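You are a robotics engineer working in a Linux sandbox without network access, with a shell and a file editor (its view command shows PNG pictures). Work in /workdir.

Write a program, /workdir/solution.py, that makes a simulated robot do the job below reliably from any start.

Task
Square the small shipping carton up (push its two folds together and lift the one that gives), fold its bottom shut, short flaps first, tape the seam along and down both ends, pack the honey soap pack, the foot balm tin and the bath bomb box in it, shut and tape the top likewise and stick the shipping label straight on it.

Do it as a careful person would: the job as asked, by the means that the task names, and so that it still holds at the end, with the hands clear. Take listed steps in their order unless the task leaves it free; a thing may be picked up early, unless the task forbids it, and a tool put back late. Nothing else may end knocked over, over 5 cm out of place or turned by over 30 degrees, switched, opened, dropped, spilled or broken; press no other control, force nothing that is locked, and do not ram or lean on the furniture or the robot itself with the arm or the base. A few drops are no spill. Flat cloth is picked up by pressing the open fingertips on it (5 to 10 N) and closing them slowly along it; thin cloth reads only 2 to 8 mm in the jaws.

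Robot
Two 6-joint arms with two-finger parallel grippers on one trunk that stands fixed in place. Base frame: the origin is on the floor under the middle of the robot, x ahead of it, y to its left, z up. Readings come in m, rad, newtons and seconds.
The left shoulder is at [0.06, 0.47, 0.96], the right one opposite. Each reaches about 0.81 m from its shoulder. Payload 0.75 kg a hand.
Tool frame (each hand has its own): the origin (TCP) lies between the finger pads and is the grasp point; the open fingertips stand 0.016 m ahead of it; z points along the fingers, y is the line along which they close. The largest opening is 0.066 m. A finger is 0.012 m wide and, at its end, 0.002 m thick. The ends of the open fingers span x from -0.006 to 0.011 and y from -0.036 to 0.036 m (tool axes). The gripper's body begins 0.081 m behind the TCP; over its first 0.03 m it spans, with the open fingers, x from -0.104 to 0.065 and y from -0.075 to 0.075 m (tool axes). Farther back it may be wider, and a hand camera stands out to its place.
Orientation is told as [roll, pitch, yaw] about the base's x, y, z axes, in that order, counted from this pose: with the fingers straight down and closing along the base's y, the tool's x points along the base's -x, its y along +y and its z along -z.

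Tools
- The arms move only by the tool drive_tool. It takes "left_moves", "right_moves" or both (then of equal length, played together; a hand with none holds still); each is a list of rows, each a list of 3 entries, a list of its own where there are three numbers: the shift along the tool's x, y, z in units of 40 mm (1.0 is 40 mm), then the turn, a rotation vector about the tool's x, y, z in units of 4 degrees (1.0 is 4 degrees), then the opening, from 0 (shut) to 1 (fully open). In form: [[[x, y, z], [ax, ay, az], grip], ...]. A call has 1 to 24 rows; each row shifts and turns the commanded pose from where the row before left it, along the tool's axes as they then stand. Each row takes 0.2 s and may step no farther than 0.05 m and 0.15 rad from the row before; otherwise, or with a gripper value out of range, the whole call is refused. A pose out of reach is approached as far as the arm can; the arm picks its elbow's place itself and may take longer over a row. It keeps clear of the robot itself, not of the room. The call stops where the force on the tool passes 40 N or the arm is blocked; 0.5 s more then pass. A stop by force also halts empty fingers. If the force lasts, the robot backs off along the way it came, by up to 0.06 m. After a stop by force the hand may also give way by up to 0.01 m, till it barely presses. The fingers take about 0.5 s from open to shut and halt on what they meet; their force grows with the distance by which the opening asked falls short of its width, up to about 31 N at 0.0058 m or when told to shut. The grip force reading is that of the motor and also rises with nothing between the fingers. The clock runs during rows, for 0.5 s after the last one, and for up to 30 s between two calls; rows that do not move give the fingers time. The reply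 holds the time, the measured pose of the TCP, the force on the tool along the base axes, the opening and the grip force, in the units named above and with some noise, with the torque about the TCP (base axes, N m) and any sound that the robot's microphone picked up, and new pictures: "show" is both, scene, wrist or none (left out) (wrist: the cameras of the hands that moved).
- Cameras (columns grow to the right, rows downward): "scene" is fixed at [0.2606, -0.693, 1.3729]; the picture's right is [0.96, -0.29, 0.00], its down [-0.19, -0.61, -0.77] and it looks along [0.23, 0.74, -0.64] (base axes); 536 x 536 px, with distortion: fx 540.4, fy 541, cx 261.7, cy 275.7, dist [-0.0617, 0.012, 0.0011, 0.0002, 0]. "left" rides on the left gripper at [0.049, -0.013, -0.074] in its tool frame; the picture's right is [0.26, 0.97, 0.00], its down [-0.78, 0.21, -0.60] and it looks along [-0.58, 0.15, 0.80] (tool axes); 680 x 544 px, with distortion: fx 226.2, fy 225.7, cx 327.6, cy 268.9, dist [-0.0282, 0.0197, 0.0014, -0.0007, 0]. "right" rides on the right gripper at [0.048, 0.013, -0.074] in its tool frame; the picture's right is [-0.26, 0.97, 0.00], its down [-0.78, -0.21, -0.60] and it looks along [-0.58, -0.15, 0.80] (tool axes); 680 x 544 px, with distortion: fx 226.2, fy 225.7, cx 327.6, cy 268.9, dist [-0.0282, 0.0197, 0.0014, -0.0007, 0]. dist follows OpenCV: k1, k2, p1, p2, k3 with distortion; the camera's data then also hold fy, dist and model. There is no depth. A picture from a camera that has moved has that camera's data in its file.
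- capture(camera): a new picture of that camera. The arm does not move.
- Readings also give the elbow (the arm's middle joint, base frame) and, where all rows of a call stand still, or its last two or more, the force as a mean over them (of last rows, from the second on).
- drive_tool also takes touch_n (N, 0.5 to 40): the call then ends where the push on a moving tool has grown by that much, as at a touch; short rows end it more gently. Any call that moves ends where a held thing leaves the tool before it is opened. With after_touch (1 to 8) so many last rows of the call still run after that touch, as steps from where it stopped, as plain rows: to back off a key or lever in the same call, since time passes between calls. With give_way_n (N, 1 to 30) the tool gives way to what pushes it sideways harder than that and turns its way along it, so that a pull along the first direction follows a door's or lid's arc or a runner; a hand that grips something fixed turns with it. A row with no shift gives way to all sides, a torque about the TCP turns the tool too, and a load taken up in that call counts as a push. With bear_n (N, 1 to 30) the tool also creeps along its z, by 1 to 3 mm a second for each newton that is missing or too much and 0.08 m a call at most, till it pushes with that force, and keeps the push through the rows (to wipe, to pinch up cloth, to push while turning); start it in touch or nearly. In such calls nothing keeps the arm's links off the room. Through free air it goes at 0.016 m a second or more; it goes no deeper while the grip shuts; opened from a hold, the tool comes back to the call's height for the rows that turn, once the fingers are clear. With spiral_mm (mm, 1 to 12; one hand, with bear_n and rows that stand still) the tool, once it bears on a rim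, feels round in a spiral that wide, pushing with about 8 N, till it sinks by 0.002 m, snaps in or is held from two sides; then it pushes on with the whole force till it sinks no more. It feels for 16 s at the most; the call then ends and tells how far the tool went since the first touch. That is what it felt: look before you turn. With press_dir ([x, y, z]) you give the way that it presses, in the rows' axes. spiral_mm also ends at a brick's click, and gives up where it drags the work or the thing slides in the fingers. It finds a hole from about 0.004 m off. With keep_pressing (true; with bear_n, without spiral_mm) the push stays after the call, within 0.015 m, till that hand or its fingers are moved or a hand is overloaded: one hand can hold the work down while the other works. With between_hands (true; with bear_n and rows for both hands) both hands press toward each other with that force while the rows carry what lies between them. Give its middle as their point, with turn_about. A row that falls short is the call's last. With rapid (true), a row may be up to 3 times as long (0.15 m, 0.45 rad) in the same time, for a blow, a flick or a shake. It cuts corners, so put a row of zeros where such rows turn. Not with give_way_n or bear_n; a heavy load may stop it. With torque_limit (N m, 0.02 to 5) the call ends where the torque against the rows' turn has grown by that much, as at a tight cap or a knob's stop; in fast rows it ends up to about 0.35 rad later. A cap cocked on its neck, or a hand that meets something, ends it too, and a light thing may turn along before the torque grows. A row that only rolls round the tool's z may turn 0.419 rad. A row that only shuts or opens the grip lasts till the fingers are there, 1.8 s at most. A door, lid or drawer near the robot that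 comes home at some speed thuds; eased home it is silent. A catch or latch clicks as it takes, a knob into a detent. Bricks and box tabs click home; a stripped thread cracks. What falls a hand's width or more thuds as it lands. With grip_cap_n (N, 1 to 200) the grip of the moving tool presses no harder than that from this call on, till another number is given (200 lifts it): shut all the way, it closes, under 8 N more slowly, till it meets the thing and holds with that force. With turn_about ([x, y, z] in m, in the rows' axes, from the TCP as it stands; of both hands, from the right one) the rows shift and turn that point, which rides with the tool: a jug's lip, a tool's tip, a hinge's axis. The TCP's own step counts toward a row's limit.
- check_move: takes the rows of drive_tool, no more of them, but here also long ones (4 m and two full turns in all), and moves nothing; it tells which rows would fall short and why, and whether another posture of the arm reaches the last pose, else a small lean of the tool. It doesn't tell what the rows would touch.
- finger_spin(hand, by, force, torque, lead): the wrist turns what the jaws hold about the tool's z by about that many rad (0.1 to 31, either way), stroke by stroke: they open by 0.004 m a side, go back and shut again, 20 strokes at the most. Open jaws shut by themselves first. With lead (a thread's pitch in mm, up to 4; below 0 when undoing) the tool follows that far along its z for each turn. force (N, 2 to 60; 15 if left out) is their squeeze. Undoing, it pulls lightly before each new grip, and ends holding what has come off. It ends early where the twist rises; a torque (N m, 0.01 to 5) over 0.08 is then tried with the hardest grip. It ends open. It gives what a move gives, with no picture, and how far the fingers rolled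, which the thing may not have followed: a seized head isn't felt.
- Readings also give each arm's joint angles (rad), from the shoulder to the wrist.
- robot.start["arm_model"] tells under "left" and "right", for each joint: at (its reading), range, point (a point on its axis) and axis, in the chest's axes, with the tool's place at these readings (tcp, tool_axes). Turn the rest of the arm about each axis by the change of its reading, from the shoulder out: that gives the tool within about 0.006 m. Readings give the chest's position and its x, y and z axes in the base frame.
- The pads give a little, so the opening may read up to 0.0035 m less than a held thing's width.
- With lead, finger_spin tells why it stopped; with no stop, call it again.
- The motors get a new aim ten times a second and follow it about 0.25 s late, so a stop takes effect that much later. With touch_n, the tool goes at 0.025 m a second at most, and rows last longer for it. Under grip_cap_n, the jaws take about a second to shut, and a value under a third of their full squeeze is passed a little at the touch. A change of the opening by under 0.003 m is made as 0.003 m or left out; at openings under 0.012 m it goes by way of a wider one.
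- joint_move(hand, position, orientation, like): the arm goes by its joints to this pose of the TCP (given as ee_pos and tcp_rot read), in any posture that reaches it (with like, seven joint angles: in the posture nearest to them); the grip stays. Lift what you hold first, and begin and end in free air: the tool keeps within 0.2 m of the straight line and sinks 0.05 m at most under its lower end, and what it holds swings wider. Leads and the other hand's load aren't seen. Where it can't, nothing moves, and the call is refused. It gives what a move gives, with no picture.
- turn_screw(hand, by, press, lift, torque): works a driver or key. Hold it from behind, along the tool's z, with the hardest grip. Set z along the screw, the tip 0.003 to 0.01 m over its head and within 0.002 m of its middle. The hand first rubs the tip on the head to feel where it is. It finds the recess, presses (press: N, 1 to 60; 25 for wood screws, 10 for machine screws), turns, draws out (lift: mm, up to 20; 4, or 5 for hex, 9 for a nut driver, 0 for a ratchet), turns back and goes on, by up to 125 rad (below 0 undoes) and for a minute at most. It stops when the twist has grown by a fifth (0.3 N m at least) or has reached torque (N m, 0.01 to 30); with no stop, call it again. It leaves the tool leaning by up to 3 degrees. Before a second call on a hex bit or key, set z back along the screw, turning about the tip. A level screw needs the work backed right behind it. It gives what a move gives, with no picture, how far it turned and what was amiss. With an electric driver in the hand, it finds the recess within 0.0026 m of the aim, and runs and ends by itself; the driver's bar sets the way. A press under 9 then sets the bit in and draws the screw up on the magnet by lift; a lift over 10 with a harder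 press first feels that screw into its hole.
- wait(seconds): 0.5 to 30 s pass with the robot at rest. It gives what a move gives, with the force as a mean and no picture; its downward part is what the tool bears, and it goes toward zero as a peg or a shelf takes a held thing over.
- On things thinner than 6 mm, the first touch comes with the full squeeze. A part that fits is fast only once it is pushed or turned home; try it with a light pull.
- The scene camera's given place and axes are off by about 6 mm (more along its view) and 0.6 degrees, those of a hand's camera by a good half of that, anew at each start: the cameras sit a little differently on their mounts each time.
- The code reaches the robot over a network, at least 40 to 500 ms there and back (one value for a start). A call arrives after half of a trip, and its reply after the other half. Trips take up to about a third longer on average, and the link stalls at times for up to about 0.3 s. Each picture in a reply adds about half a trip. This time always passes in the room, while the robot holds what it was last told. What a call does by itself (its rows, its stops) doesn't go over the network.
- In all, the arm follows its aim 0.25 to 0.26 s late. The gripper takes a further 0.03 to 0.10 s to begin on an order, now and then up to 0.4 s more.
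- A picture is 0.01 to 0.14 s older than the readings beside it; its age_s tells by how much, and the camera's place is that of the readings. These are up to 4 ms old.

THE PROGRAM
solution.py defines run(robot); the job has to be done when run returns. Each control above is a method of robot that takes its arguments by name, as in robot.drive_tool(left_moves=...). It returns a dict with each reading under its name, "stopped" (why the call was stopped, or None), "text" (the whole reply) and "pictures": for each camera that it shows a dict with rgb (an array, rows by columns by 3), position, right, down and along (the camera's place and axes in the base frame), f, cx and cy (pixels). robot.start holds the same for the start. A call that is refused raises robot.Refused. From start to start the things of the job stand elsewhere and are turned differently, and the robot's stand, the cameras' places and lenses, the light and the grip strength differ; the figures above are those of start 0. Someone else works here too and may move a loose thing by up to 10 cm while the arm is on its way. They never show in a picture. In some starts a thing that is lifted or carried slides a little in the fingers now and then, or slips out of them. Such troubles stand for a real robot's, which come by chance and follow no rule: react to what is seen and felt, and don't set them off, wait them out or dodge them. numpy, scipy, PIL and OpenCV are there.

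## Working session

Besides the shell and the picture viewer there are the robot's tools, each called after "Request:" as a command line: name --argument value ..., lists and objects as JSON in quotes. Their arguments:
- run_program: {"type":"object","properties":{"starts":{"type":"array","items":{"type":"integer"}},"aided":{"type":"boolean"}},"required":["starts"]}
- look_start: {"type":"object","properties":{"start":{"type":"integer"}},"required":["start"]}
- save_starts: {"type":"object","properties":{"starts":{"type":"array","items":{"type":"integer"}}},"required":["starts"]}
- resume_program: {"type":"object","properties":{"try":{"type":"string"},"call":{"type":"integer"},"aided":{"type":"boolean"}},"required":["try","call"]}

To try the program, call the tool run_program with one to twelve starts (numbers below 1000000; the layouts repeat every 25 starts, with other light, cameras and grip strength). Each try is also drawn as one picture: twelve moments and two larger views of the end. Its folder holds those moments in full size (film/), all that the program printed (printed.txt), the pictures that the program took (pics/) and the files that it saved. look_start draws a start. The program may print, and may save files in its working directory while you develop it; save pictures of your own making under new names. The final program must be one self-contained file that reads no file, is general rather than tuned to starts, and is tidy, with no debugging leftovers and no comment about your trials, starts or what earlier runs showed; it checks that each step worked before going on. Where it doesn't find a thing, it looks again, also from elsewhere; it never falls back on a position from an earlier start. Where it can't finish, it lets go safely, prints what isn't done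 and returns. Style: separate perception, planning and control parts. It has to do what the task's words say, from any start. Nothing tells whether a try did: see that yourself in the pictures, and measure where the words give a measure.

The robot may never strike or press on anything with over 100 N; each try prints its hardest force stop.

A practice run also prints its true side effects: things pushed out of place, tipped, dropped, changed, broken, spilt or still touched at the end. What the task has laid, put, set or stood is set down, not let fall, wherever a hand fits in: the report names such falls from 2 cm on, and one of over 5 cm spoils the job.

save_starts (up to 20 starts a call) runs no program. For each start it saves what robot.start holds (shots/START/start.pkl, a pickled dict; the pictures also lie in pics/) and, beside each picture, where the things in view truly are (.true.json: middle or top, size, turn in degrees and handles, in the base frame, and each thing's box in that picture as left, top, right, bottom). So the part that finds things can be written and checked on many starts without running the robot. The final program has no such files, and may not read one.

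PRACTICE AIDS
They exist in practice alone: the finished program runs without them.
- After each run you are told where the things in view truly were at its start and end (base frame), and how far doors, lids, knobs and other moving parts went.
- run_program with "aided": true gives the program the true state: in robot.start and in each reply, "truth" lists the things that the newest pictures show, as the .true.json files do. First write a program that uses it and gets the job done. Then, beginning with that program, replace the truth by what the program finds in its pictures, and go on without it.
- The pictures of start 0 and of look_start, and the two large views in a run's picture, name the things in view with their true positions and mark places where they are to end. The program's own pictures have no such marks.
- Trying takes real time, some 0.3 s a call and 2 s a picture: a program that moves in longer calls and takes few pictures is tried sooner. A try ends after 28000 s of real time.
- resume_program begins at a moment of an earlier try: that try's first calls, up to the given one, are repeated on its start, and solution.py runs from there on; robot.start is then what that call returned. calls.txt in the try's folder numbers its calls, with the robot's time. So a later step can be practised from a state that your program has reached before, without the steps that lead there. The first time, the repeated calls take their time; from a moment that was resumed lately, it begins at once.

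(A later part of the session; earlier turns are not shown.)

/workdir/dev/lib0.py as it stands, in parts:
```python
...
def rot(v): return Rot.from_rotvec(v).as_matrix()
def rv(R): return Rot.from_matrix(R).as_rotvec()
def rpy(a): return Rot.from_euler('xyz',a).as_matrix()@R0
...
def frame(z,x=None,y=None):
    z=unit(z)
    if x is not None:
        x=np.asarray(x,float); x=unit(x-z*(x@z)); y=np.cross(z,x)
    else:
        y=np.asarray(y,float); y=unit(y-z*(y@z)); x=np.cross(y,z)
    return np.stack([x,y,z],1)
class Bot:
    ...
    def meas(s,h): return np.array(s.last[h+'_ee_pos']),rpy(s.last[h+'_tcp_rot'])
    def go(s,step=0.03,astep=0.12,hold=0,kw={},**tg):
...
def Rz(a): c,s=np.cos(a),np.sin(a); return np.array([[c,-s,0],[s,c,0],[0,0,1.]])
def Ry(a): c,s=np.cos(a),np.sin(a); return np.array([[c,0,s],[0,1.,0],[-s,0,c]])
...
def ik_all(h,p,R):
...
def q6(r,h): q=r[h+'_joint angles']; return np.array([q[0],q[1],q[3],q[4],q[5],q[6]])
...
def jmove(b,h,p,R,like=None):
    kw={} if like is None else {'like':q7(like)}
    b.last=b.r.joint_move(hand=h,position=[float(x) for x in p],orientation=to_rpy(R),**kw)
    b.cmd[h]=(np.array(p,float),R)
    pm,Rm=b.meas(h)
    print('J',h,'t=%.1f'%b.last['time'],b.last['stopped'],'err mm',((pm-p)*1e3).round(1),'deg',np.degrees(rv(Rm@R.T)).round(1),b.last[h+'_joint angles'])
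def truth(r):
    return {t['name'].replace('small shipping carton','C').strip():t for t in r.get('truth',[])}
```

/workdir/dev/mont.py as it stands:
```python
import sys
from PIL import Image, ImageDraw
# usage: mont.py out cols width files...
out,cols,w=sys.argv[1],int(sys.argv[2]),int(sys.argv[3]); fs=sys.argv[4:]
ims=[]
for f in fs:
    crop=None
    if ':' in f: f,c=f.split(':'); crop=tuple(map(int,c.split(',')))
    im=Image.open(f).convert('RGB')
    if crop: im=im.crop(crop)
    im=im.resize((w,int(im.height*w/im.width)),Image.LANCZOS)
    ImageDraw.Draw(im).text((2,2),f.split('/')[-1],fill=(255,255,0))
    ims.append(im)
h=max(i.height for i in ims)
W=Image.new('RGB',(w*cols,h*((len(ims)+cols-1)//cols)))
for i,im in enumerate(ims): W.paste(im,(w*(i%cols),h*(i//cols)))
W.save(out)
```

View /tmp/a.png

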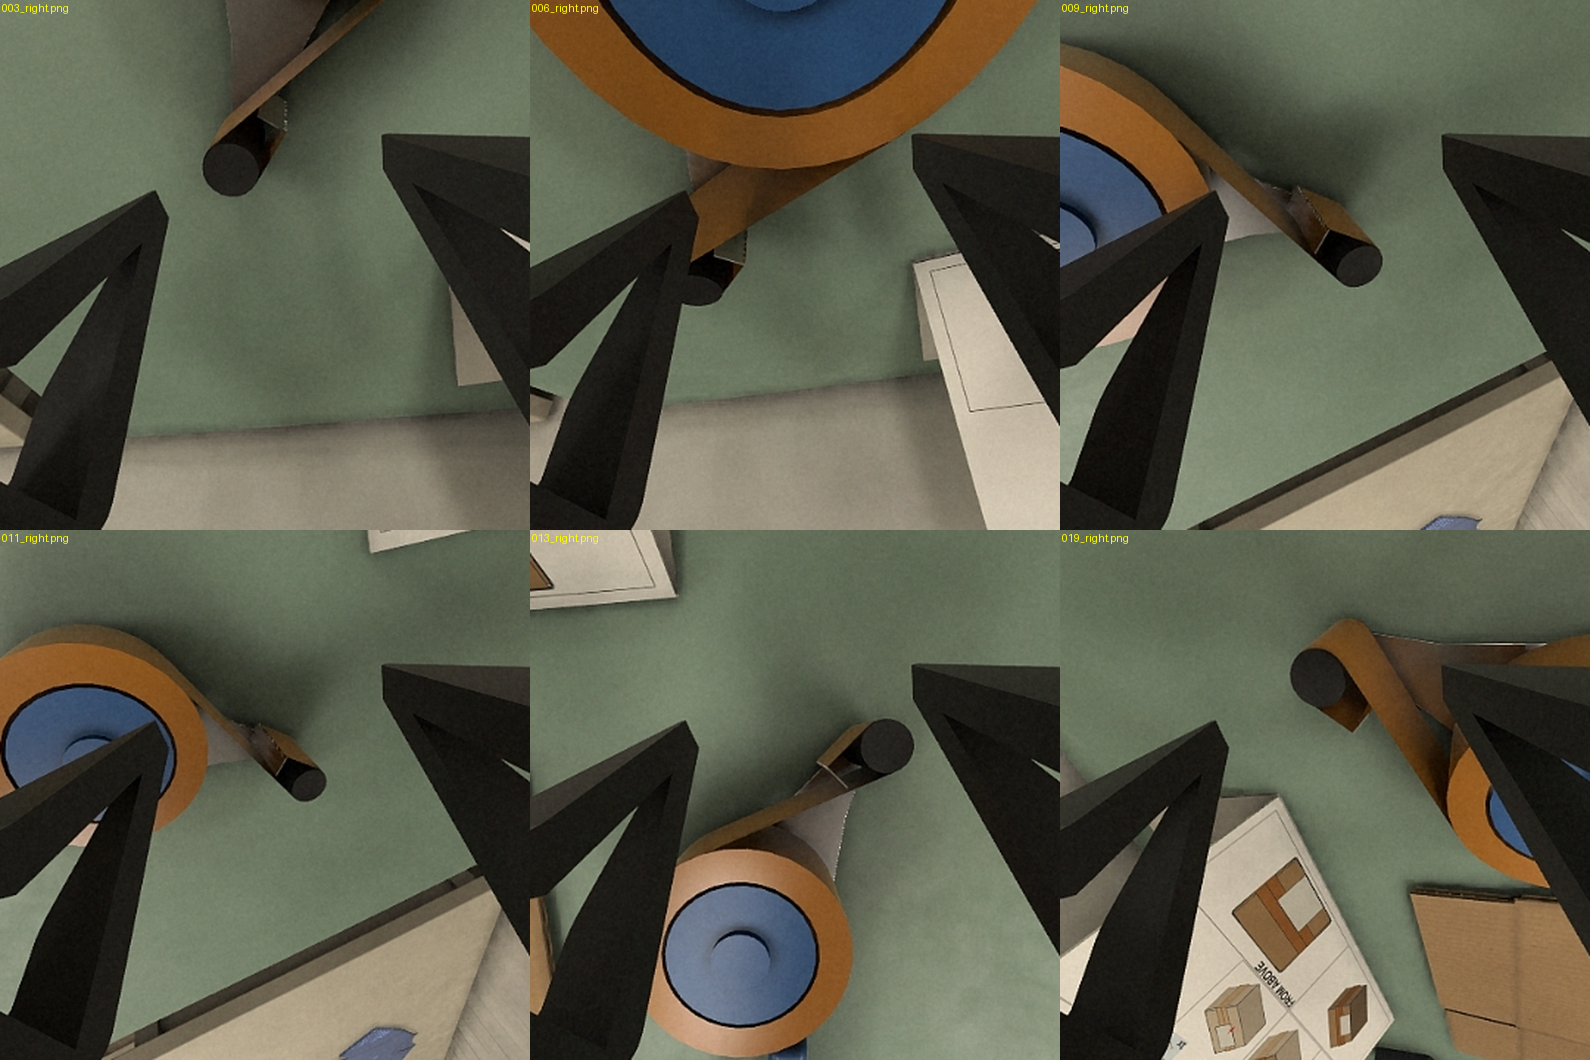

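```bash
cd /workdir; cat > dev/vis0.py <<'E'
import numpy as np, cv2, json
from PIL import Image
def load(f):
    c=json.load(open(f.replace('.png','.json'))); c['rgb']=np.array(Image.open(f).convert('RGB')); return c
def project(c,P):
    P=np.asarray(P,float)-np.array(c['position'])
    z=P@np.array(c['along']); x=P@np.array(c['right'])/z; y=P@np.array(c['down'])/z
    k1,k2,p1,p2,k3=c['dist']; r2=x*x+y*y; g=1+r2*(k1+r2*(k2+r2*k3))
    u=c['f']*(x*g+2*p1*x*y+p2*(r2+2*x*x))+c['cx']; v=c['fy']*(y*g+p1*(r2+2*y*y)+2*p2*x*y)+c['cy']
    return np.stack([np.where(z>0,u,-1e4),v],-1)
def ortho(c,x0,x1,y0,y1,z,res=0.001,grid=0.01):
    xs=np.arange(x1,x0,-res); ys=np.arange(y1,y0,-res)
    X,Y=np.meshgrid(xs,ys,indexing='ij')
    uv=project(c,np.stack([X,Y,np.full_like(X,z)],-1)).astype(np.float32)
    im=cv2.remap(c['rgb'],uv[...,0],uv[...,1],cv2.INTER_CUBIC)
    if grid:
        for x in np.arange(np.ceil(x0/grid)*grid,x1,grid):
            r=int(round((x1-x)/res)); cv2.putText(im,'%.2f'%x,(0,r),0,0.35,(255,255,0))
            for y in np.arange(np.ceil(y0/grid)*grid,y1,grid):
                cv2.circle(im,(int(round((y1-y)/res)),r),1,(255,255,0),-1)
        for y in np.arange(np.ceil(y0/grid)*grid,y1,grid*2):
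            cv2.putText(im,'%.2f'%y,(int(round((y1-y)/res))-15,10),0,0.35,(255,255,0))
    return im
E
python3 - <<'E'
import sys; sys.path.insert(0,'dev')
from vis0 import *
ims=[]
for f,z in (('004_start3/pics/008_right',.796),('005_start3/pics/013_right',.796),('005_start3/pics/003_right',.796),('005_start3/pics/011_right',.796)):
    c=load(f'runs/{f}.png'); c['rgb']=(255*(c['rgb']/255.)**0.6).astype(np.uint8)
    ims.append(ortho(c,0.33,0.69,-0.63,-0.48,z,0.0004))
Image.fromarray(np.hstack(ims)).save('/tmp/a.png')
E
```

```text
(no output)
```

View /tmp/a.png

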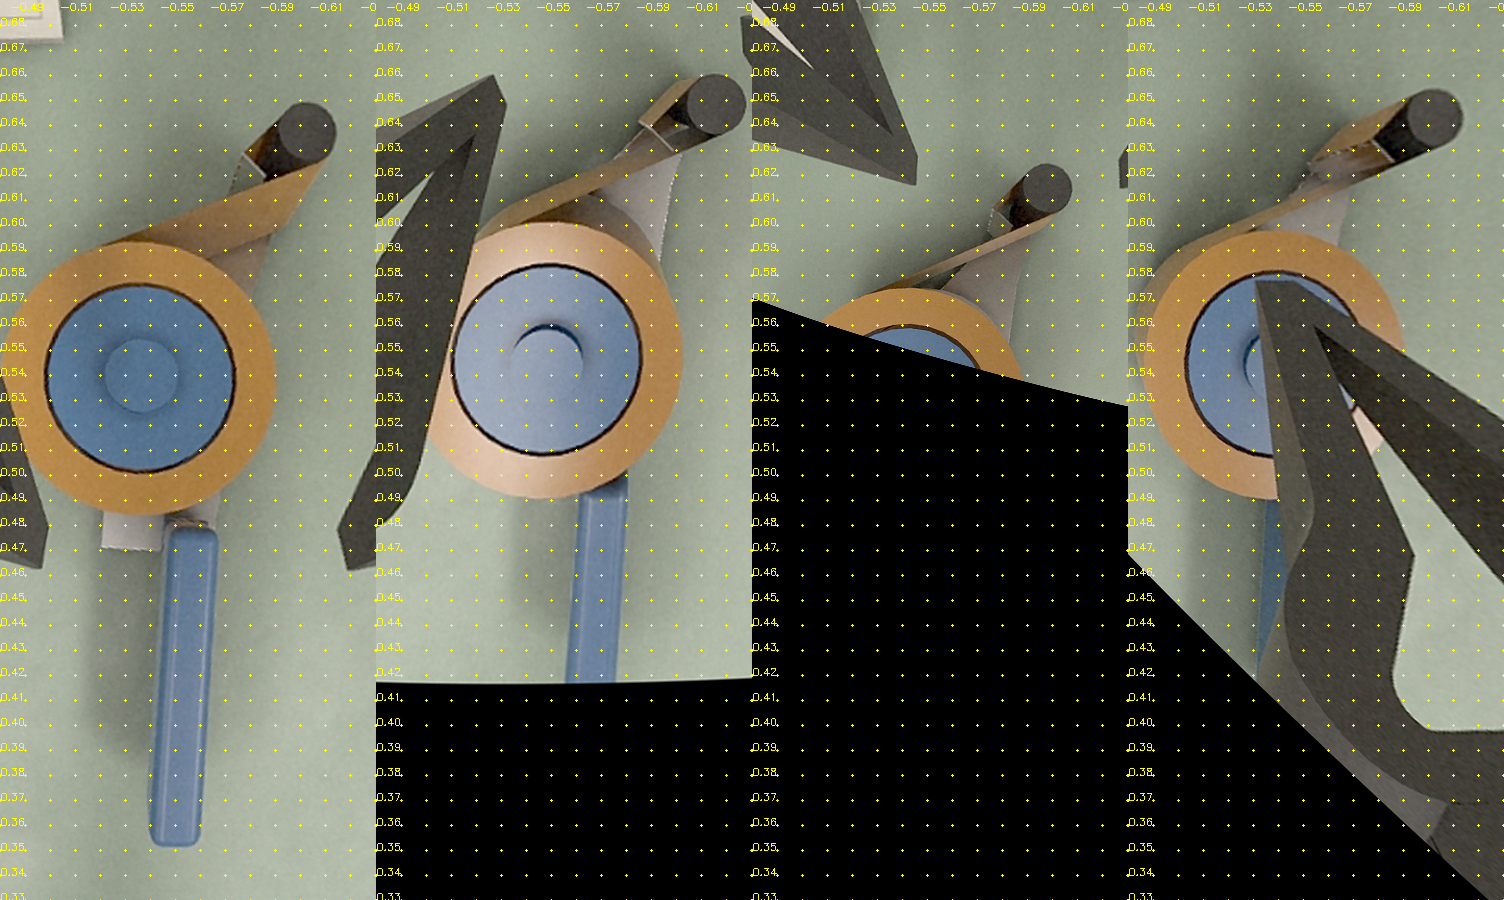

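```bash
cd /workdir; cat > solution.py <<'E'
import os,sys,time
sys.path.insert(0,'/workdir/dev')
from lib0 import *
def run(robot):
    b=Bot(robot)
    # leaflet close-up
    jmove(b,'right',np.array([0.66,-0.3,0.92]),rpy([0,-1.0,0])); robot.capture(camera='right')
    jmove(b,'right',np.array([0.62,-0.24,0.86]),rpy([0,-1.2,0])); robot.capture(camera='right')
    jmove(b,'right',np.array([0.45,-0.25,1.0]),frame([0,1,0.3],x=[0,0,-1]))
    for R in (frame([0,0,-1],x=[-1,0,0]),frame([0,0,-1],x=[0,-1,0])):
        jmove(b,'left',np.array([0.42,0.08,0.95]),R)
        c=robot.capture(camera='right'); print(c['pictures']['right']['position'],c['pictures']['right']['along'])
    jmove(b,'right',np.array([0.45,-0.48,0.80]),rpy([0,0,0]))
    b.go(right=([0.45,-0.46,0.775],rpy([0,0,0]),0))
    r=b.go(right=([0.45,-0.46,0.735],rpy([0,0,0]),0),step=0.005,kw=dict(touch_n=5)); print(r['text'])
    def rel(dz,**kw):
        r=robot.drive_tool(right_moves=[[[0,0,dz/0.04],[0,0,0],0]]+[[[0,0,0],[0,0,0],0]]*2,**kw)
        print(dz,r['stopped'],r['right_ee_pos'],r['right_tcp_rot'],r['right_mean force'])
    rel(0);rel(0)
    for i in range(4): rel(0.003)
    rel(0)
    for i in range(8): rel(-0.003)
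E
```

```text
(no output)
```

Request:
run_program --starts '[2]'

```text
start 2: the program ran to its end; ended at 41 s after 27 calls; force stops 0; side effects: none; picture: runs/006_start2/film.png
truly, at the start (base frame, m): small shipping carton middle [0.445, -0.145, 0.742], turned -90.0 degrees; honey soap pack middle [0.461, 0.181, 0.754], turned 15.0 degrees; small shipping carton inside top [0.4, -0.145, 0.818], turned -90.0 degrees; foot balm tin middle [0.426, 0.086, 0.756], turned -16.0 degrees; bath bomb box middle [0.329, 0.103, 0.761], turned 121.0 degrees; shipping label middle [0.585, 0.125, 0.815], turned -90.0 degrees; small shipping carton left bottom flap middle [0.36, -0.11, 0.748], turned to 0.0 degrees (shut 90.0, open 0.0); small shipping carton front bottom flap middle [0.356, -0.145, 0.742], turned to 0.0 degrees (shut 90.0, open 0.0); small shipping carton back bottom flap middle [0.356, -0.295, 0.751], turned to 0.0 degrees (shut 90.0, open 0.0); small shipping carton left wall middle [0.445, -0.11, 0.748], turned to 2.0 degrees (shut 90.0, open 0.0); small shipping carton back wall middle [0.445, -0.295, 0.751], turned to 178.0 degrees (shut 90.0, open 0.0); label feeder middle [0.611, 0.125, 0.777], turned -90.0 degrees; small shipping carton left top flap middle [0.53, -0.11, 0.748], turned to 0.0 degrees (shut 90.0, open 0.0); small shipping carton front top flap middle [0.534, -0.145, 0.742], turned to 0.0 degrees (shut 90.0, open 0.0); small shipping carton back top flap middle [0.534, -0.295, 0.751], turned to 0.0 degrees (shut 90.0, open 0.0)
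truly, at the end (base frame, m): small shipping carton middle [0.445, -0.145, 0.742], turned -90.0 degrees; honey soap pack middle [0.461, 0.181, 0.754], turned 15.0 degrees; small shipping carton inside top [0.4, -0.145, 0.818], turned -90.0 degrees; foot balm tin middle [0.426, 0.086, 0.756], turned -16.0 degrees; bath bomb box middle [0.329, 0.103, 0.761], turned 121.0 degrees; shipping label middle [0.585, 0.125, 0.815], turned -90.0 degrees; blue tape gun middle [0.478, -0.553, 0.769], turned 5.0 degrees; small shipping carton right wall middle [0.445, -0.33, 0.744], turned to 2.0 degrees (shut 90.0, open 0.0); small shipping carton right bottom flap middle [0.36, -0.33, 0.744], turned to -0.0 degrees (shut 90.0, open 0.0); small shipping carton back wall middle [0.445, -0.295, 0.751], turned to 178.0 degrees (shut 90.0, open 0.0); small shipping carton back top flap middle [0.534, -0.295, 0.751], turned to 0.0 degrees (shut 90.0, open 0.0); small shipping carton back bottom flap middle [0.356, -0.295, 0.751], turned to 0.0 degrees (shut 90.0, open 0.0); label feeder middle [0.611, 0.125, 0.777], turned -90.0 degrees; small shipping carton left wall middle [0.445, -0.11, 0.748], turned to 2.0 degrees (shut 90.0, open 0.0); small shipping carton left bottom flap middle [0.36, -0.11, 0.748], turned to 0.0 degrees (shut 90.0, open 0.0); small shipping carton left top flap middle [0.53, -0.11, 0.748], turned to 0.0 degrees (shut 90.0, open 0.0)
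truly, parts that move: small shipping carton left bottom flap turns from 90 (shut) to 0 (open) degrees: 0 at the start, 0 to 0 on the way, 0 at the end; small shipping carton front bottom flap turns from 90 (shut) to 0 (open) degrees: 0 at the start, 0 to 0 on the way, 0 at the end; small shipping carton back bottom flap turns from 90 (shut) to 0 (open) degrees: 0 at the start, 0 to 0 on the way, 0 at the end; small shipping carton left wall turns from 90 (shut) to 0 (open) degrees: 2 at the start, 2 to 2 on the way, 2 at the end; small shipping carton back wall turns from 90 (shut) to 0 (open) degrees: 178 at the start, 178 to 178 on the way, 178 at the end; small shipping carton left top flap turns from 90 (shut) to 0 (open) degrees: 0 at the start, 0 to 0 on the way, 0 at the end; small shipping carton front top flap turns from 90 (shut) to 0 (open) degrees: 0 at the start, 0 to 0 on the way, 0 at the end; small shipping carton back top flap turns from 90 (shut) to 0 (open) degrees: 0 at the start, 0 to 0 on the way, 0 at the end
0.3, 0.8] q [0.021, 0.485, 0.0, 1.937, 0.002, 0.735, 0.017]
STOP stopped in row 6 (right hand): the force on the tool changed by as much as was asked; the commanded pose now lies on the row's line, as far along as the tool got
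right t=20.9 cmd [ 0.45  -0.46   0.735] err mm [-2.3 -1.7 21.1] deg [ 0.1  0.8 -0. ] F [-0.4, -0.6, 0.8] q [0.021, 0.527, 0.0, 1.936, 0.002, 0.693, 0.017]
time: 20.9
left_ee_pos: [0.4184, 0.0813, 0.9382]
left_tcp_rot: [0.01, -0.018, 1.564]
left_ft_force: [1.0, -2.3, 0.3]
left_moment: [0.01, 0.01, 0.03]
left_grip_width: 0.0659
left_grasp_force: 0.1
left_joint angles: [0.827, 0.672, 0.0, 0.965, -0.003, 1.524, 2.391]
left_elbow: [0.2181, 0.2981, 1.158]
right_ee_pos: [0.4477, -0.4617, 0.7561]
right_tcp_rot: [0.002, 0.014, 0.0]
right_ft_force: [-0.4, -0.6, 0.8]
right_moment: [0.0, -0.05, -0.04]
right_grip_width: 0.0
right_grasp_force: 25.4
right_joint angles: [0.021, 0.527, 0.0, 1.936, 0.002, 0.693, 0.017]
right_elbow: [0.2619, -0.4662, 1.1891]
right joints allow a turn about the tool's z of: [2.967, -2.967]
chest position: [0.0, 0.0, 0.9602]
chest axes: [[1.0, 0.0, 0.0], [0.0, 1.0, 0.0], [0.0, 0.0, 1.0]]
stopped in row 6 (right hand): the force on the tool changed by as much as was asked; the commanded pose now lies on the row's line, as far along as the tool got
0 None [0.4475, -0.4616, 0.7562] [0.002, 0.016, -0.002] [-0.64, 0.15, 0.08]
0 None [0.4476, -0.4616, 0.7562] [0.002, 0.016, -0.002] [-0.65, 0.24, 0.38]
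0.003 None [0.4488, -0.4617, 0.7562] [0.002, 0.01, -0.002] [-0.7, 0.1, 0.58]
0.003 None [0.4489, -0.4618, 0.7559] [0.002, 0.008, -0.002] [-3.83, -0.36, 8.15]
0.003 None [0.449, -0.4619, 0.7557] [0.002, 0.008, -0.002] [-7.06, -1.0, 15.76]
0.003 None [0.4491, -0.4619, 0.7553] [0.002, 0.008, -0.002] [-10.06, -0.95, 23.08]
0 None [0.4491, -0.4619, 0.7553] [0.002, 0.008, -0.002] [-11.26, -0.46, 23.97]
-0.003 None [0.449, -0.4619, 0.7554] [0.002, 0.008, -0.002] [-9.09, -0.6, 20.98]
-0.003 None [0.4489, -0.4619, 0.7555] [0.002, 0.01, -0.002] [-7.23, 0.04, 16.22]
-0.003 None [0.4489, -0.4618, 0.7557] [0.002, 0.01, -0.002] [-3.88, -0.06, 11.12]
-0.003 None [0.4489, -0.4619, 0.7561] [0.002, 0.012, -0.002] [-0.46, -0.08, 4.7]
-0.003 None [0.4472, -0.4619, 0.7563] [0.002, 0.019, -0.002] [0.14, 0.21, -0.29]
-0.003 None [0.4457, -0.462, 0.7564] [0.002, 0.028, -0.002] [0.52, 0.0, -1.45]
-0.003 None [0.4458, -0.462, 0.7593] [0.002, 0.026, -0.002] [0.98, 0.2, -1.21]
-0.003 None [0.4458, -0.4619, 0.762] [0.002, 0.028, -0.002] [1.27, -0.16, -1.19]
```

```bash
cd /workdir; P=runs/006_start2/pics; head -9 runs/006_start2/printed.txt | cut -c1-200; python3 dev/mont.py /tmp/a.png 2 760 $(ls $P/*right.png | tail -4)
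```

```text
J right t=2.5 None err mm [-1.9  0.6 -6.4] deg [-0.4  0.6  0.1] [0.377, 0.56, 0.0, 1.569, -1.395, 0.321, 1.592]
J right t=4.7 None err mm [-0.6 -2.1 -6.5] deg [-0.2  1.  -0.1] [0.548, 0.696, 0.0, 1.712, -2.171, 0.627, 2.496]
J right t=10.7 None err mm [-1.4  2.2 -4.9] deg [-0.6  1.   0.6] [0.077, 0.567, 0.0, 1.934, 1.798, 1.751, -2.475]
J left t=12.0 None err mm [ -3.7   3.2 -10.5] deg [ 1.3  1.1 -0. ] [0.827, 0.667, 0.0, 0.969, -0.002, 1.536, 0.827]
[ 0.4364 -0.3055  0.929 ] [0.1597 0.6116 0.7749]
J left t=14.4 None err mm [ -2.3   1.7 -10.3] deg [ 1.2  0.8 -0.4] [0.827, 0.67, 0.0, 0.962, -0.002, 1.532, 2.389]
[ 0.4363 -0.3056  0.9287] [0.1605 0.6114 0.7749]
J right t=17.8 None err mm [ -7.3   2.5 -11.4] deg [0.1 1.9 0.5] [-0.021, 0.443, 0.0, 1.937, 0.002, 0.796, -0.03]
right t=18.9 cmd [ 0.45  -0.46   0.775] err mm [-2.8 -2.  -2.5] deg [ 0.1  0.8 -0. ] F [0.4, -0.3, 0.8] q [0.021, 0.485, 0.0, 1.937, 0.002, 0.735, 0.017]
```

View /tmp/a.png

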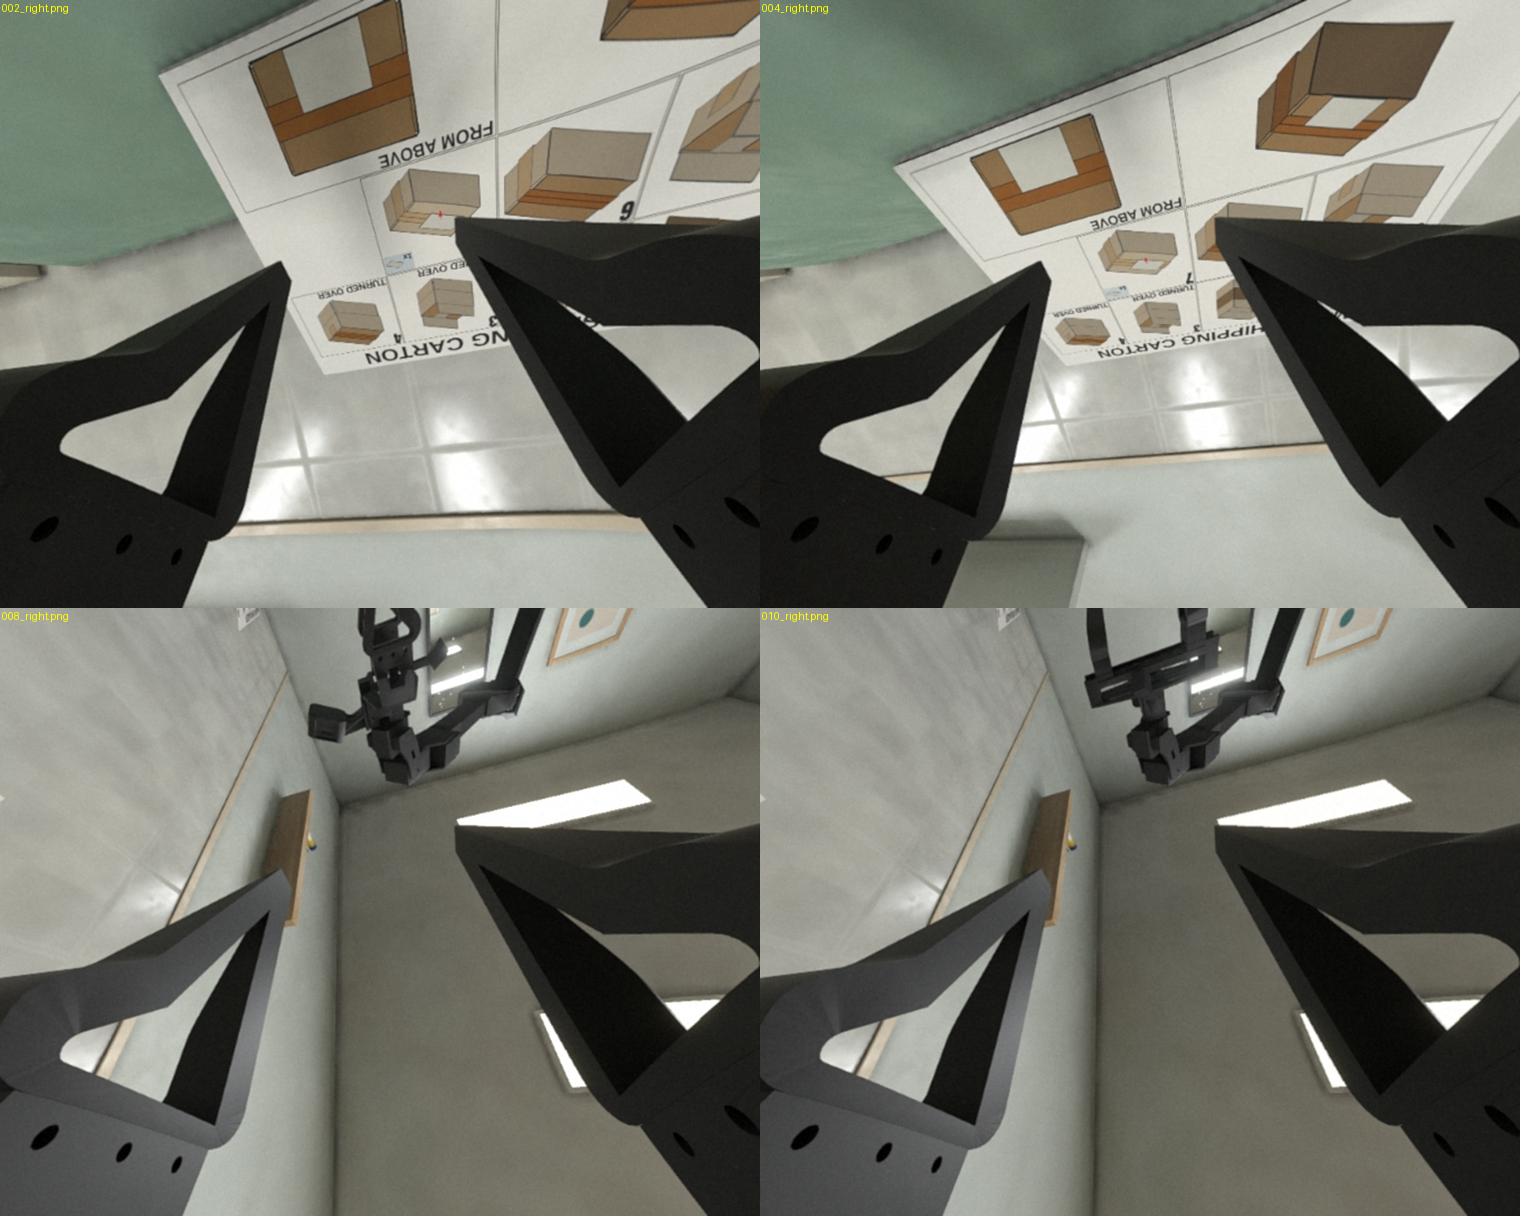

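```bash
cd /workdir; python3 - <<'E'
import sys; sys.path.insert(0,'dev')
from vis0 import *
def plane(c,o,a,b,ar,br,res,grid=0.02):
    A,B=np.meshgrid(np.arange(*ar,res),np.arange(*br,res))
    uv=project(c,o+A[...,None]*a+B[...,None]*b).astype(np.float32)
    im=cv2.remap(c['rgb'],uv[...,0],uv[...,1],cv2.INTER_CUBIC)
    for x in np.arange(ar[0],ar[1],grid):
        cv2.putText(im,'%d'%round(x*1e3),(int((x-ar[0])/res)-8,10),0,0.35,(255,255,0))
        for y in np.arange(br[0],br[1],grid): cv2.circle(im,(int((x-ar[0])/res),int((y-br[0])/res)),1,(255,255,0),-1)
    for y in np.arange(br[0],br[1],grid): cv2.putText(im,'%d'%round(y*1e3),(0,int((y-br[0])/res)),0,0.35,(255,255,0))
    return im
ims=[]
for f in ('008','010'):
    c=load(f'runs/006_start2/pics/{f}_right.png'); c['rgb']=(255*(c['rgb']/255.)**0.5).astype(np.uint8)
    ims.append(plane(c,np.array([0.417,0.082,0.94]),np.array([-1,0,0]),np.array([0,0,-1]),(-0.16,0.14),(-0.28,0.04),0.0005))
Image.fromarray(np.hstack(ims)).save('/tmp/a.png')
E
```

```text
(no output)
```

View /tmp/a.png

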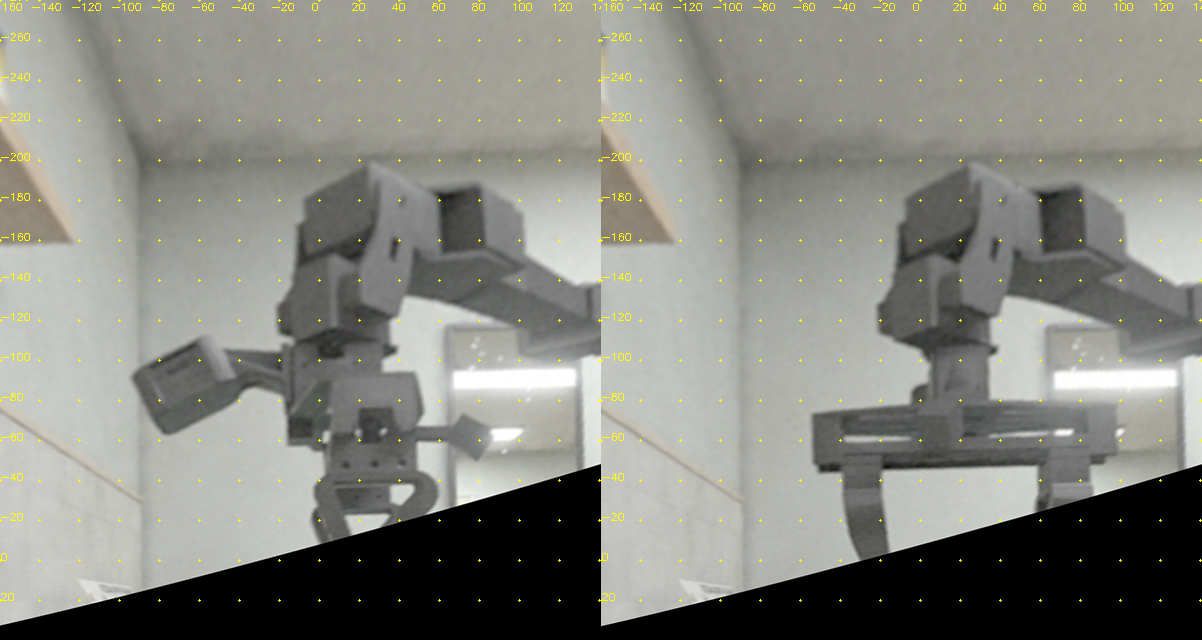

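```bash
cd /workdir; cat > dev/lib1.py <<'E'
from lib0 import *
np.set_printoptions(precision=4,suppress=True,linewidth=200)
def slerp(Ra,Rb,t): return Ra@rot(rv(Ra.T@Rb)*t)
def cstate(r):
    T=truth(r); o=[]
    if 'C' in T: c=T['C']; o.append(f"C{c['centre']} y{c['yaw']} t{c['tilt']}")
    for k,t in sorted(T.items()):
        if k.startswith('C ') and 'now' in t: o.append(''.join(w[0] for w in k.split()[1:]).replace('bbf','Bb').replace('btf','Bt').replace('fbf','Fb').replace('ftf','Ft').replace('lbf','Lb').replace('ltf','Lt').replace('rbf','Rb').replace('rtf','Rt')+'=%.0f'%t['now'])
    return ' '.join(o)
class Bot1(Bot):
    def path(s,wps,step=0.02,astep=0.1,hold=0,tag='',**kw):
        """wps: list of dict hand->(p,R[,g]); straight pieces between them"""
        hands=sorted({h for w in wps for h in w})
        rows={h:[] for h in hands}; poses={h:[] for h in hands}
        for w in wps:
            n=1
            for h,t in w.items():
                p,R=s.cmd[h]
                n=max(n,int(np.ceil(np.linalg.norm(np.array(t[0])-p)/step-1e-6)),int(np.ceil(np.linalg.norm(rv(R.T@t[1]))/astep-1e-6)))
            for h in hands:
                p,R=s.cmd[h]; t=w.get(h,(p,R))
                wv=rv(R.T@t[1]); d=(np.array(t[0])-p)/n
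                if len(t)>2: s.g[h]=float(t[2])
                for i in range(n):
                    Ri=R@rot(wv*i/n)
                    rows[h].append([(Ri.T@d/0.04).tolist(),(np.degrees(wv/n)/4).tolist(),s.g[h]])
                    poses[h].append((p+d*(i+1),R@rot(wv*(i+1)/n)))
                    if not ik_all(h,*poses[h][-1]): print('  NO IK',h,poses[h][-1][0])
                s.cmd[h]=(np.array(t[0],float),t[1])
        for h in hands: rows[h]+=[[[0,0,0],[0,0,0],s.g[h]]]*hold
        N=len(rows[hands[0]])
        for i in range(0,N,24):
            s.last=s.r.drive_tool(**{h+'_moves':r[i:i+24] for h,r in rows.items()},**kw)
            if s.last['stopped']:
                print('STOP',s.last['stopped'][:150])
                for h in hands: s.cmd[h]=s.meas(h)
                break
        s.report(hands,tag)
        return s.last
    def report(s,hands,tag=''):
        o=f"[{tag}] t={s.last['time']:.0f}"
        for h in hands:
            p,R=s.meas(h)
            o+=f" {h[0].upper()}{p.round(3)} e{((p-s.cmd[h][0])*1e3).round(0)} F{np.round(s.last[h+'_ft_force'],0)} w{s.last[h+'_grip_width']*1e3:.0f}"
        print(o); 
        cs=cstate(s.last)
        if cs: print('     ',cs)
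        extra=[k for k in s.last if not k.startswith(('left','right','chest')) and k not in('stopped','text','time','truth','pictures')]
        for k in extra: print('     *',k,s.last[k])
    def to(s,tag='',step=0.02,astep=0.1,hold=0,kw={},**tg): return s.path([tg],step,astep,hold,tag,**kw)
    def by(s,tag='',step=0.02,hold=0,kw={},**d):
        return s.path([{h:(s.cmd[h][0]+np.array(v[:3]),s.cmd[h][1])+tuple(v[3:]) for h,v in d.items()}],step,0.1,hold,tag,**kw)
    def jm(s,h,p,R,like=None):
        sol=ik_all(h,p,R)
        if like is None and sol:
            q=q6(s.last,h); like=min(sol,key=lambda a:np.abs(a-q).sum())
        jmove(s,h,np.array(p,float),R,like)
    def cap(s,c):
        r=s.r.capture(camera=c); cs=cstate(r)
        if cs: print('   cap',cs)
        return r
def aim(az,el,roll=0):
    """fingers point along azimuth az, el below the horizon (deg); roll 0: hand camera below"""
    return Rz(np.radians(az))@Ry(np.radians(90+el))@Rz(np.radians(roll))
E
cat > solution.py <<'E'
import os,sys,time
sys.path.insert(0,'/workdir/dev')
from lib1 import *
def run(robot):
    b=Bot1(robot)
    RL=aim(-90,60); RR=aim(90,60)
    print(RL)
    yA=-0.033; yC=-0.407; x=0.445
    tip=lambda p,R: np.array(p)-R@[0.004,0,0.016]
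    b.jm('left',tip([x,yA+0.02,0.87],RL),RL)
    b.jm('right',tip([x,yC-0.02,0.87],RR),RR)
    b.to('down',left=(tip([x,yA+0.02,0.765],RL),RL),right=(tip([x,yC-0.02,0.765],RR),RR))
    b.by('touchL',left=[0,0,-0.04],step=0.005,kw=dict(touch_n=4))
    b.by('touchR',right=[0,0,-0.04],step=0.005,kw=dict(touch_n=4))
    b.by('in',left=[0,-0.02,0.001],right=[0,0.02,0.001],step=0.005)
    b.cap('scene'); b.cap('right'); b.cap('left')
    p0=b.cmd['right'][0].copy()
    b.by('push',right=[0,0.005,0.0],step=0.005)
    def arc(a): a=np.radians(a); return p0+[0,0.005+0.15*(1-np.cos(a)),0.15*np.sin(a)]
    for a in (5,10,20,30,45):
        b.to(f'arc{a}',right=(arc(a),RR),step=0.008)
    b.cap('scene')
    b.to('tilt',left=(b.cmd['left'][0]+[0,0.004,0],aim(-90,42)),right=(arc(55),aim(90,40)),step=0.008)
    b.cap('scene')
    b.to('on',right=(arc(70)-[0,0,0.015],aim(90,20)),step=0.008)
    b.to('on',right=(arc(90)-[0,0,0.03],aim(90,10)),step=0.008)
    b.cap('scene'); b.cap('right')
    b.by('back',right=[0,-0.03,0],step=0.008)
    b.by('back',right=[0,-0.03,0],step=0.008)
    b.by('back',right=[0,-0.05,0],step=0.008)
    b.cap('scene')
E
```

```text
(no output)
```

Request:
run_program --starts '[2]' --aided true

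```text
start 2: the program ran to its end; ended at 35 s after 26 calls; force stops 0; side effects: gift balm is still touched; picture: runs/007_start2/film.png
truly, at the start (base frame, m): small shipping carton middle [0.445, -0.145, 0.742], turned -90.0 degrees; honey soap pack middle [0.461, 0.181, 0.754], turned 15.0 degrees; small shipping carton inside top [0.4, -0.145, 0.818], turned -90.0 degrees; foot balm tin middle [0.426, 0.086, 0.756], turned -16.0 degrees; bath bomb box middle [0.329, 0.103, 0.761], turned 121.0 degrees; shipping label middle [0.585, 0.125, 0.815], turned -90.0 degrees; small shipping carton left bottom flap middle [0.36, -0.11, 0.748], turned to 0.0 degrees (shut 90.0, open 0.0); small shipping carton front bottom flap middle [0.356, -0.145, 0.742], turned to 0.0 degrees (shut 90.0, open 0.0); small shipping carton back bottom flap middle [0.356, -0.295, 0.751], turned to 0.0 degrees (shut 90.0, open 0.0); small shipping carton left wall middle [0.445, -0.11, 0.748], turned to 2.0 degrees (shut 90.0, open 0.0); small shipping carton back wall middle [0.445, -0.295, 0.751], turned to 178.0 degrees (shut 90.0, open 0.0); label feeder middle [0.611, 0.125, 0.777], turned -90.0 degrees; small shipping carton left top flap middle [0.53, -0.11, 0.748], turned to 0.0 degrees (shut 90.0, open 0.0); small shipping carton front top flap middle [0.534, -0.145, 0.742], turned to 0.0 degrees (shut 90.0, open 0.0); small shipping carton back top flap middle [0.534, -0.295, 0.751], turned to 0.0 degrees (shut 90.0, open 0.0)
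truly, at the end (base frame, m): small shipping carton middle [0.447, -0.142, 0.742], turned -91.0 degrees; honey soap pack middle [0.461, 0.181, 0.754], turned 15.0 degrees; small shipping carton inside top [0.403, -0.141, 0.818], turned -91.0 degrees; foot balm tin middle [0.426, 0.086, 0.755], turned -16.0 degrees; bath bomb box middle [0.329, 0.103, 0.761], turned 121.0 degrees; shipping label middle [0.585, 0.125, 0.815], turned -90.0 degrees; small shipping carton left wall middle [0.448, -0.107, 0.748], turned to 2.0 degrees (shut 90.0, open 0.0); small shipping carton left bottom flap middle [0.363, -0.105, 0.748], turned to 0.0 degrees (shut 90.0, open 0.0); small shipping carton left top flap middle [0.533, -0.109, 0.748], turned to 0.0 degrees (shut 90.0, open 0.0); small shipping carton front bottom flap middle [0.359, -0.14, 0.742], turned to 0.0 degrees (shut 90.0, open 0.0); small shipping carton front top flap middle [0.536, -0.144, 0.742], turned to 0.0 degrees (shut 90.0, open 0.0); small shipping carton back wall middle [0.444, -0.292, 0.751], turned to 178.0 degrees (shut 90.0, open 0.0); small shipping carton back top flap middle [0.532, -0.294, 0.751], turned to 0.0 degrees (shut 90.0, open 0.0); small shipping carton back bottom flap middle [0.355, -0.29, 0.751], turned to 0.0 degrees (shut 90.0, open 0.0); blue tape gun middle [0.478, -0.553, 0.769], turned 5.0 degrees; label feeder middle [0.611, 0.125, 0.777], turned -90.0 degrees
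truly, parts that move: small shipping carton left bottom flap turns from 90 (shut) to 0 (open) degrees: 0 at the start, 0 to 0 on the way, 0 at the end; small shipping carton front bottom flap turns from 90 (shut) to 0 (open) degrees: 0 at the start, 0 to 0 on the way, 0 at the end; small shipping carton back bottom flap turns from 90 (shut) to 0 (open) degrees: 0 at the start, 0 to 0 on the way, 0 at the end; small shipping carton left wall turns from 90 (shut) to 0 (open) degrees: 2 at the start, 2 to 2 on the way, 2 at the end; small shipping carton back wall turns from 90 (shut) to 0 (open) degrees: 178 at the start, 178 to 178 on the way, 178 at the end; small shipping carton left top flap turns from 90 (shut) to 0 (open) degrees: 0 at the start, 0 to 0 on the way, 0 at the end; small shipping carton front top flap turns from 90 (shut) to 0 (open) degrees: 0 at the start, 0 to 0 on the way, 0 at the end; small shipping carton back top flap turns from 90 (shut) to 0 (open) degrees: 0 at the start, 0 to 0 on the way, 0 at the end
46, -0.143, 0.742] y-90.0 t0 Bt=0 bw=178 Fb=0 Lb=0 Lt=0 lw=2 Rb=-0 Rt=-0 rw=2
[push] t=15 R[ 0.444 -0.414  0.756] e[ 3. -9. -1.] F[-1. -3.  5.] w66
      C[0.446, -0.143, 0.742] y-91.0 t0 Bt=0 bw=178 Fb=0 Lb=0 Lt=0 lw=2 Rb=-0 Rt=-0 rw=2
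[arc5] t=16 R[ 0.443 -0.407  0.765] e[ 1. -2. -5.] F[ 1. -0. -2.] w66
      C[0.447, -0.138, 0.742] y-92.0 t0 Bt=0 bw=178 Fb=0 Lb=0 Lt=0 lw=2 Rb=-0 Rt=-0 rw=2
[arc10] t=17 R[ 0.444 -0.406  0.778] e[ 2. -3. -5.] F[ 1. -1. -1.] w66
      C[0.447, -0.138, 0.742] y-92.0 t0 Bt=0 bw=178 Fb=0 Ft=0 Lb=0 Lt=0 lw=2 Rb=-0 Rt=-0 rw=2
[arc20] t=19 R[ 0.443 -0.399  0.803] e[ 1. -2. -5.] F[ 2. -0. -0.] w66
      C[0.447, -0.138, 0.742] y-92.0 t0 Bt=0 bw=178 Fb=0 Ft=0 Lb=0 Lt=0 lw=2 Rb=-0 Rt=-0 rw=2
[arc30] t=20 R[ 0.441 -0.387  0.826] e[-1. -1. -6.] F[ 1. -1. -1.] w66
      C[0.447, -0.138, 0.742] y-92.0 t0 Bt=0 bw=178 Fb=0 Ft=0 Lb=0 Lt=0 lw=2 Rb=-0 Rt=-0 rw=2
[arc45] t=22 R[ 0.44  -0.364  0.856] e[-2. -3. -7.] F[ 0. -0. -1.] w66
      C[0.447, -0.138, 0.742] y-92.0 t0 Bt=0 bw=178 Fb=0 Ft=0 Lb=0 Lt=0 lw=2 Rb=-0 Rt=-0 rw=2
   cap C[0.447, -0.138, 0.742] y-92.0 t0 Bt=0 bw=178 Fb=0 Ft=0 Lb=0 Lt=0 lw=2 Rb=-0 Rt=-0 rw=2
[tilt] t=24 L[ 0.442 -0.026  0.765] e[ 2. -5.  7.] F[ 2. -1.  6.] w66 R[ 0.445 -0.341  0.881] e[3. 0. 2.] F[-0. -0.  0.] w66
      C[0.447, -0.142, 0.742] y-91.0 t0 Bt=0 bw=178 Fb=0 Ft=0 Lb=0 Lt=0 lw=2 Rb=-0 Rt=-0 rw=2
   cap C[0.447, -0.142, 0.742] y-91.0 t0 Bt=0 bw=178 Fb=0 Ft=0 Lb=0 Lt=0 lw=2 Rb=-0 Rt=-0 rw=2
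[on] t=26 R[ 0.444 -0.308  0.884] e[ 3. -1.  1.] F[-0.  0.  1.] w66
      C[0.447, -0.142, 0.742] y-91.0 t0 Bb=0 Bt=0 bw=178 Fb=0 Ft=0 Lb=0 Lt=0 lw=2 Rt=-0 rw=2
[on] t=28 R[ 0.444 -0.258  0.875] e[ 2. -2. -2.] F[-2. -1.  1.] w66
      C[0.447, -0.142, 0.742] y-91.0 t0 Bb=0 Bt=0 bw=178 Fb=0 Ft=0 Lb=0 Lt=0 lw=2 Rt=-0 rw=2
   cap C[0.447, -0.142, 0.742] y-91.0 t0 Bb=0 Bt=0 bw=178 Fb=0 Ft=0 Lb=0 Lt=0 lw=2 Rt=-0 rw=2
   cap C[0.447, -0.142, 0.742] y-91.0 t0 Bb=0 Bt=0 bw=178 Fb=0 Ft=0 Lb=0 Lt=0 lw=2
[back] t=31 R[ 0.444 -0.284  0.876] e[ 2.  2. -1.] F[ 0.  0. -0.] w66
      C[0.447, -0.142, 0.742] y-91.0 t0 Bb=0 Bt=0 bw=178 Fb=0 Ft=0 Lb=0 Lt=0 lw=2
[back] t=32 R[ 0.442 -0.314  0.877] e[ 0.  2. -0.] F[-1. -0.  1.] w66
      C[0.447, -0.142, 0.742] y-91.0 t0 Bb=0 Bt=0 bw=178 Fb=0 Ft=0 Lb=0 Lt=0 lw=2
[back] t=34 R[ 0.442 -0.363  0.878] e[0. 3. 2.] F[-2.  1.  1.] w66
      C[0.447, -0.142, 0.742] y-91.0 t0 Bb=0 Bt=0 bw=178 Fb=0 Ft=0 Lb=0 Lt=0 lw=2
   cap C[0.447, -0.142, 0.742] y-91.0 t0 Bb=0 Bt=0 bw=178 Fb=0 Ft=0 Lb=0 Lt=0 lw=2
```

```bash
cd /workdir; P=runs/007_start2/pics; head -22 runs/007_start2/printed.txt | cut -c1-170 | grep -v "^ *\(cap \)\?C\["; ls $P | grep png | tr '\n' ' '; python3 dev/mont.py /tmp/a.png 3 500 $(ls $P/*png | tail -n +4 | head -3)
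```

```text
[[-0.     1.     0.   ]
 [ 0.866  0.    -0.5  ]
 [-0.5    0.    -0.866]]
J left t=2.3 None err mm [ -6.3   3.8 -13.2] deg [1.5 1.3 0.1] [0.782, 0.768, 0.0, 1.093, 0.44, 0.976, -0.976]
J right t=5.4 None err mm [-1.4  0.5 -2.9] deg [-0.3  0.8 -0. ] [-0.154, 0.298, 0.0, 1.885, 0.569, 1.127, -2.014]
[down] t=7 L[ 0.441 -0.007  0.773] e[-4.  2. -8.] F[-0. -0.  0.] w66 R[ 0.443 -0.431  0.778] e[-2.  0. -2.] F[0. 1. 1.] w66
STOP stopped in row 5 (left hand): the force on the tool changed by as much as was asked; the commanded pose now lies on the row's line, as far along as th
[touchL] t=9 L[ 0.44  -0.005  0.757] e[0. 0. 0.] F[-0. -0.  3.] w66
     * stopped in row 5 (left hand) the force on the tool changed by as much as was asked; the commanded pose now lies on the row's line, as far along as the tool got
STOP stopped in row 7 (right hand): the force on the tool changed by as much as was asked; the commanded pose now lies on the row's line, as far along as t
[touchR] t=11 R[ 0.442 -0.431  0.756] e[0. 0. 0.] F[-1. -1.  3.] w66
     * stopped in row 7 (right hand) the force on the tool changed by as much as was asked; the commanded pose now lies on the row's line, as far along as the tool got
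[in] t=13 L[ 0.442 -0.023  0.761] e[2. 3. 3.] F[-3.  3.  1.] w66 R[ 0.444 -0.415  0.756] e[ 2. -4. -1.] F[ 1. -2.  1.] w66
[push] t=15 R[ 0.444 -0.414  0.756] e[ 3. -9. -1.] F[-1. -3.  5.] w66
000_left.png 000_right.png 000_scene.png 009_scene.png 010_right.png 011_left.png 019_scene.png 021_scene.png 024_scene.png 025_right.png 030_scene.png 
```

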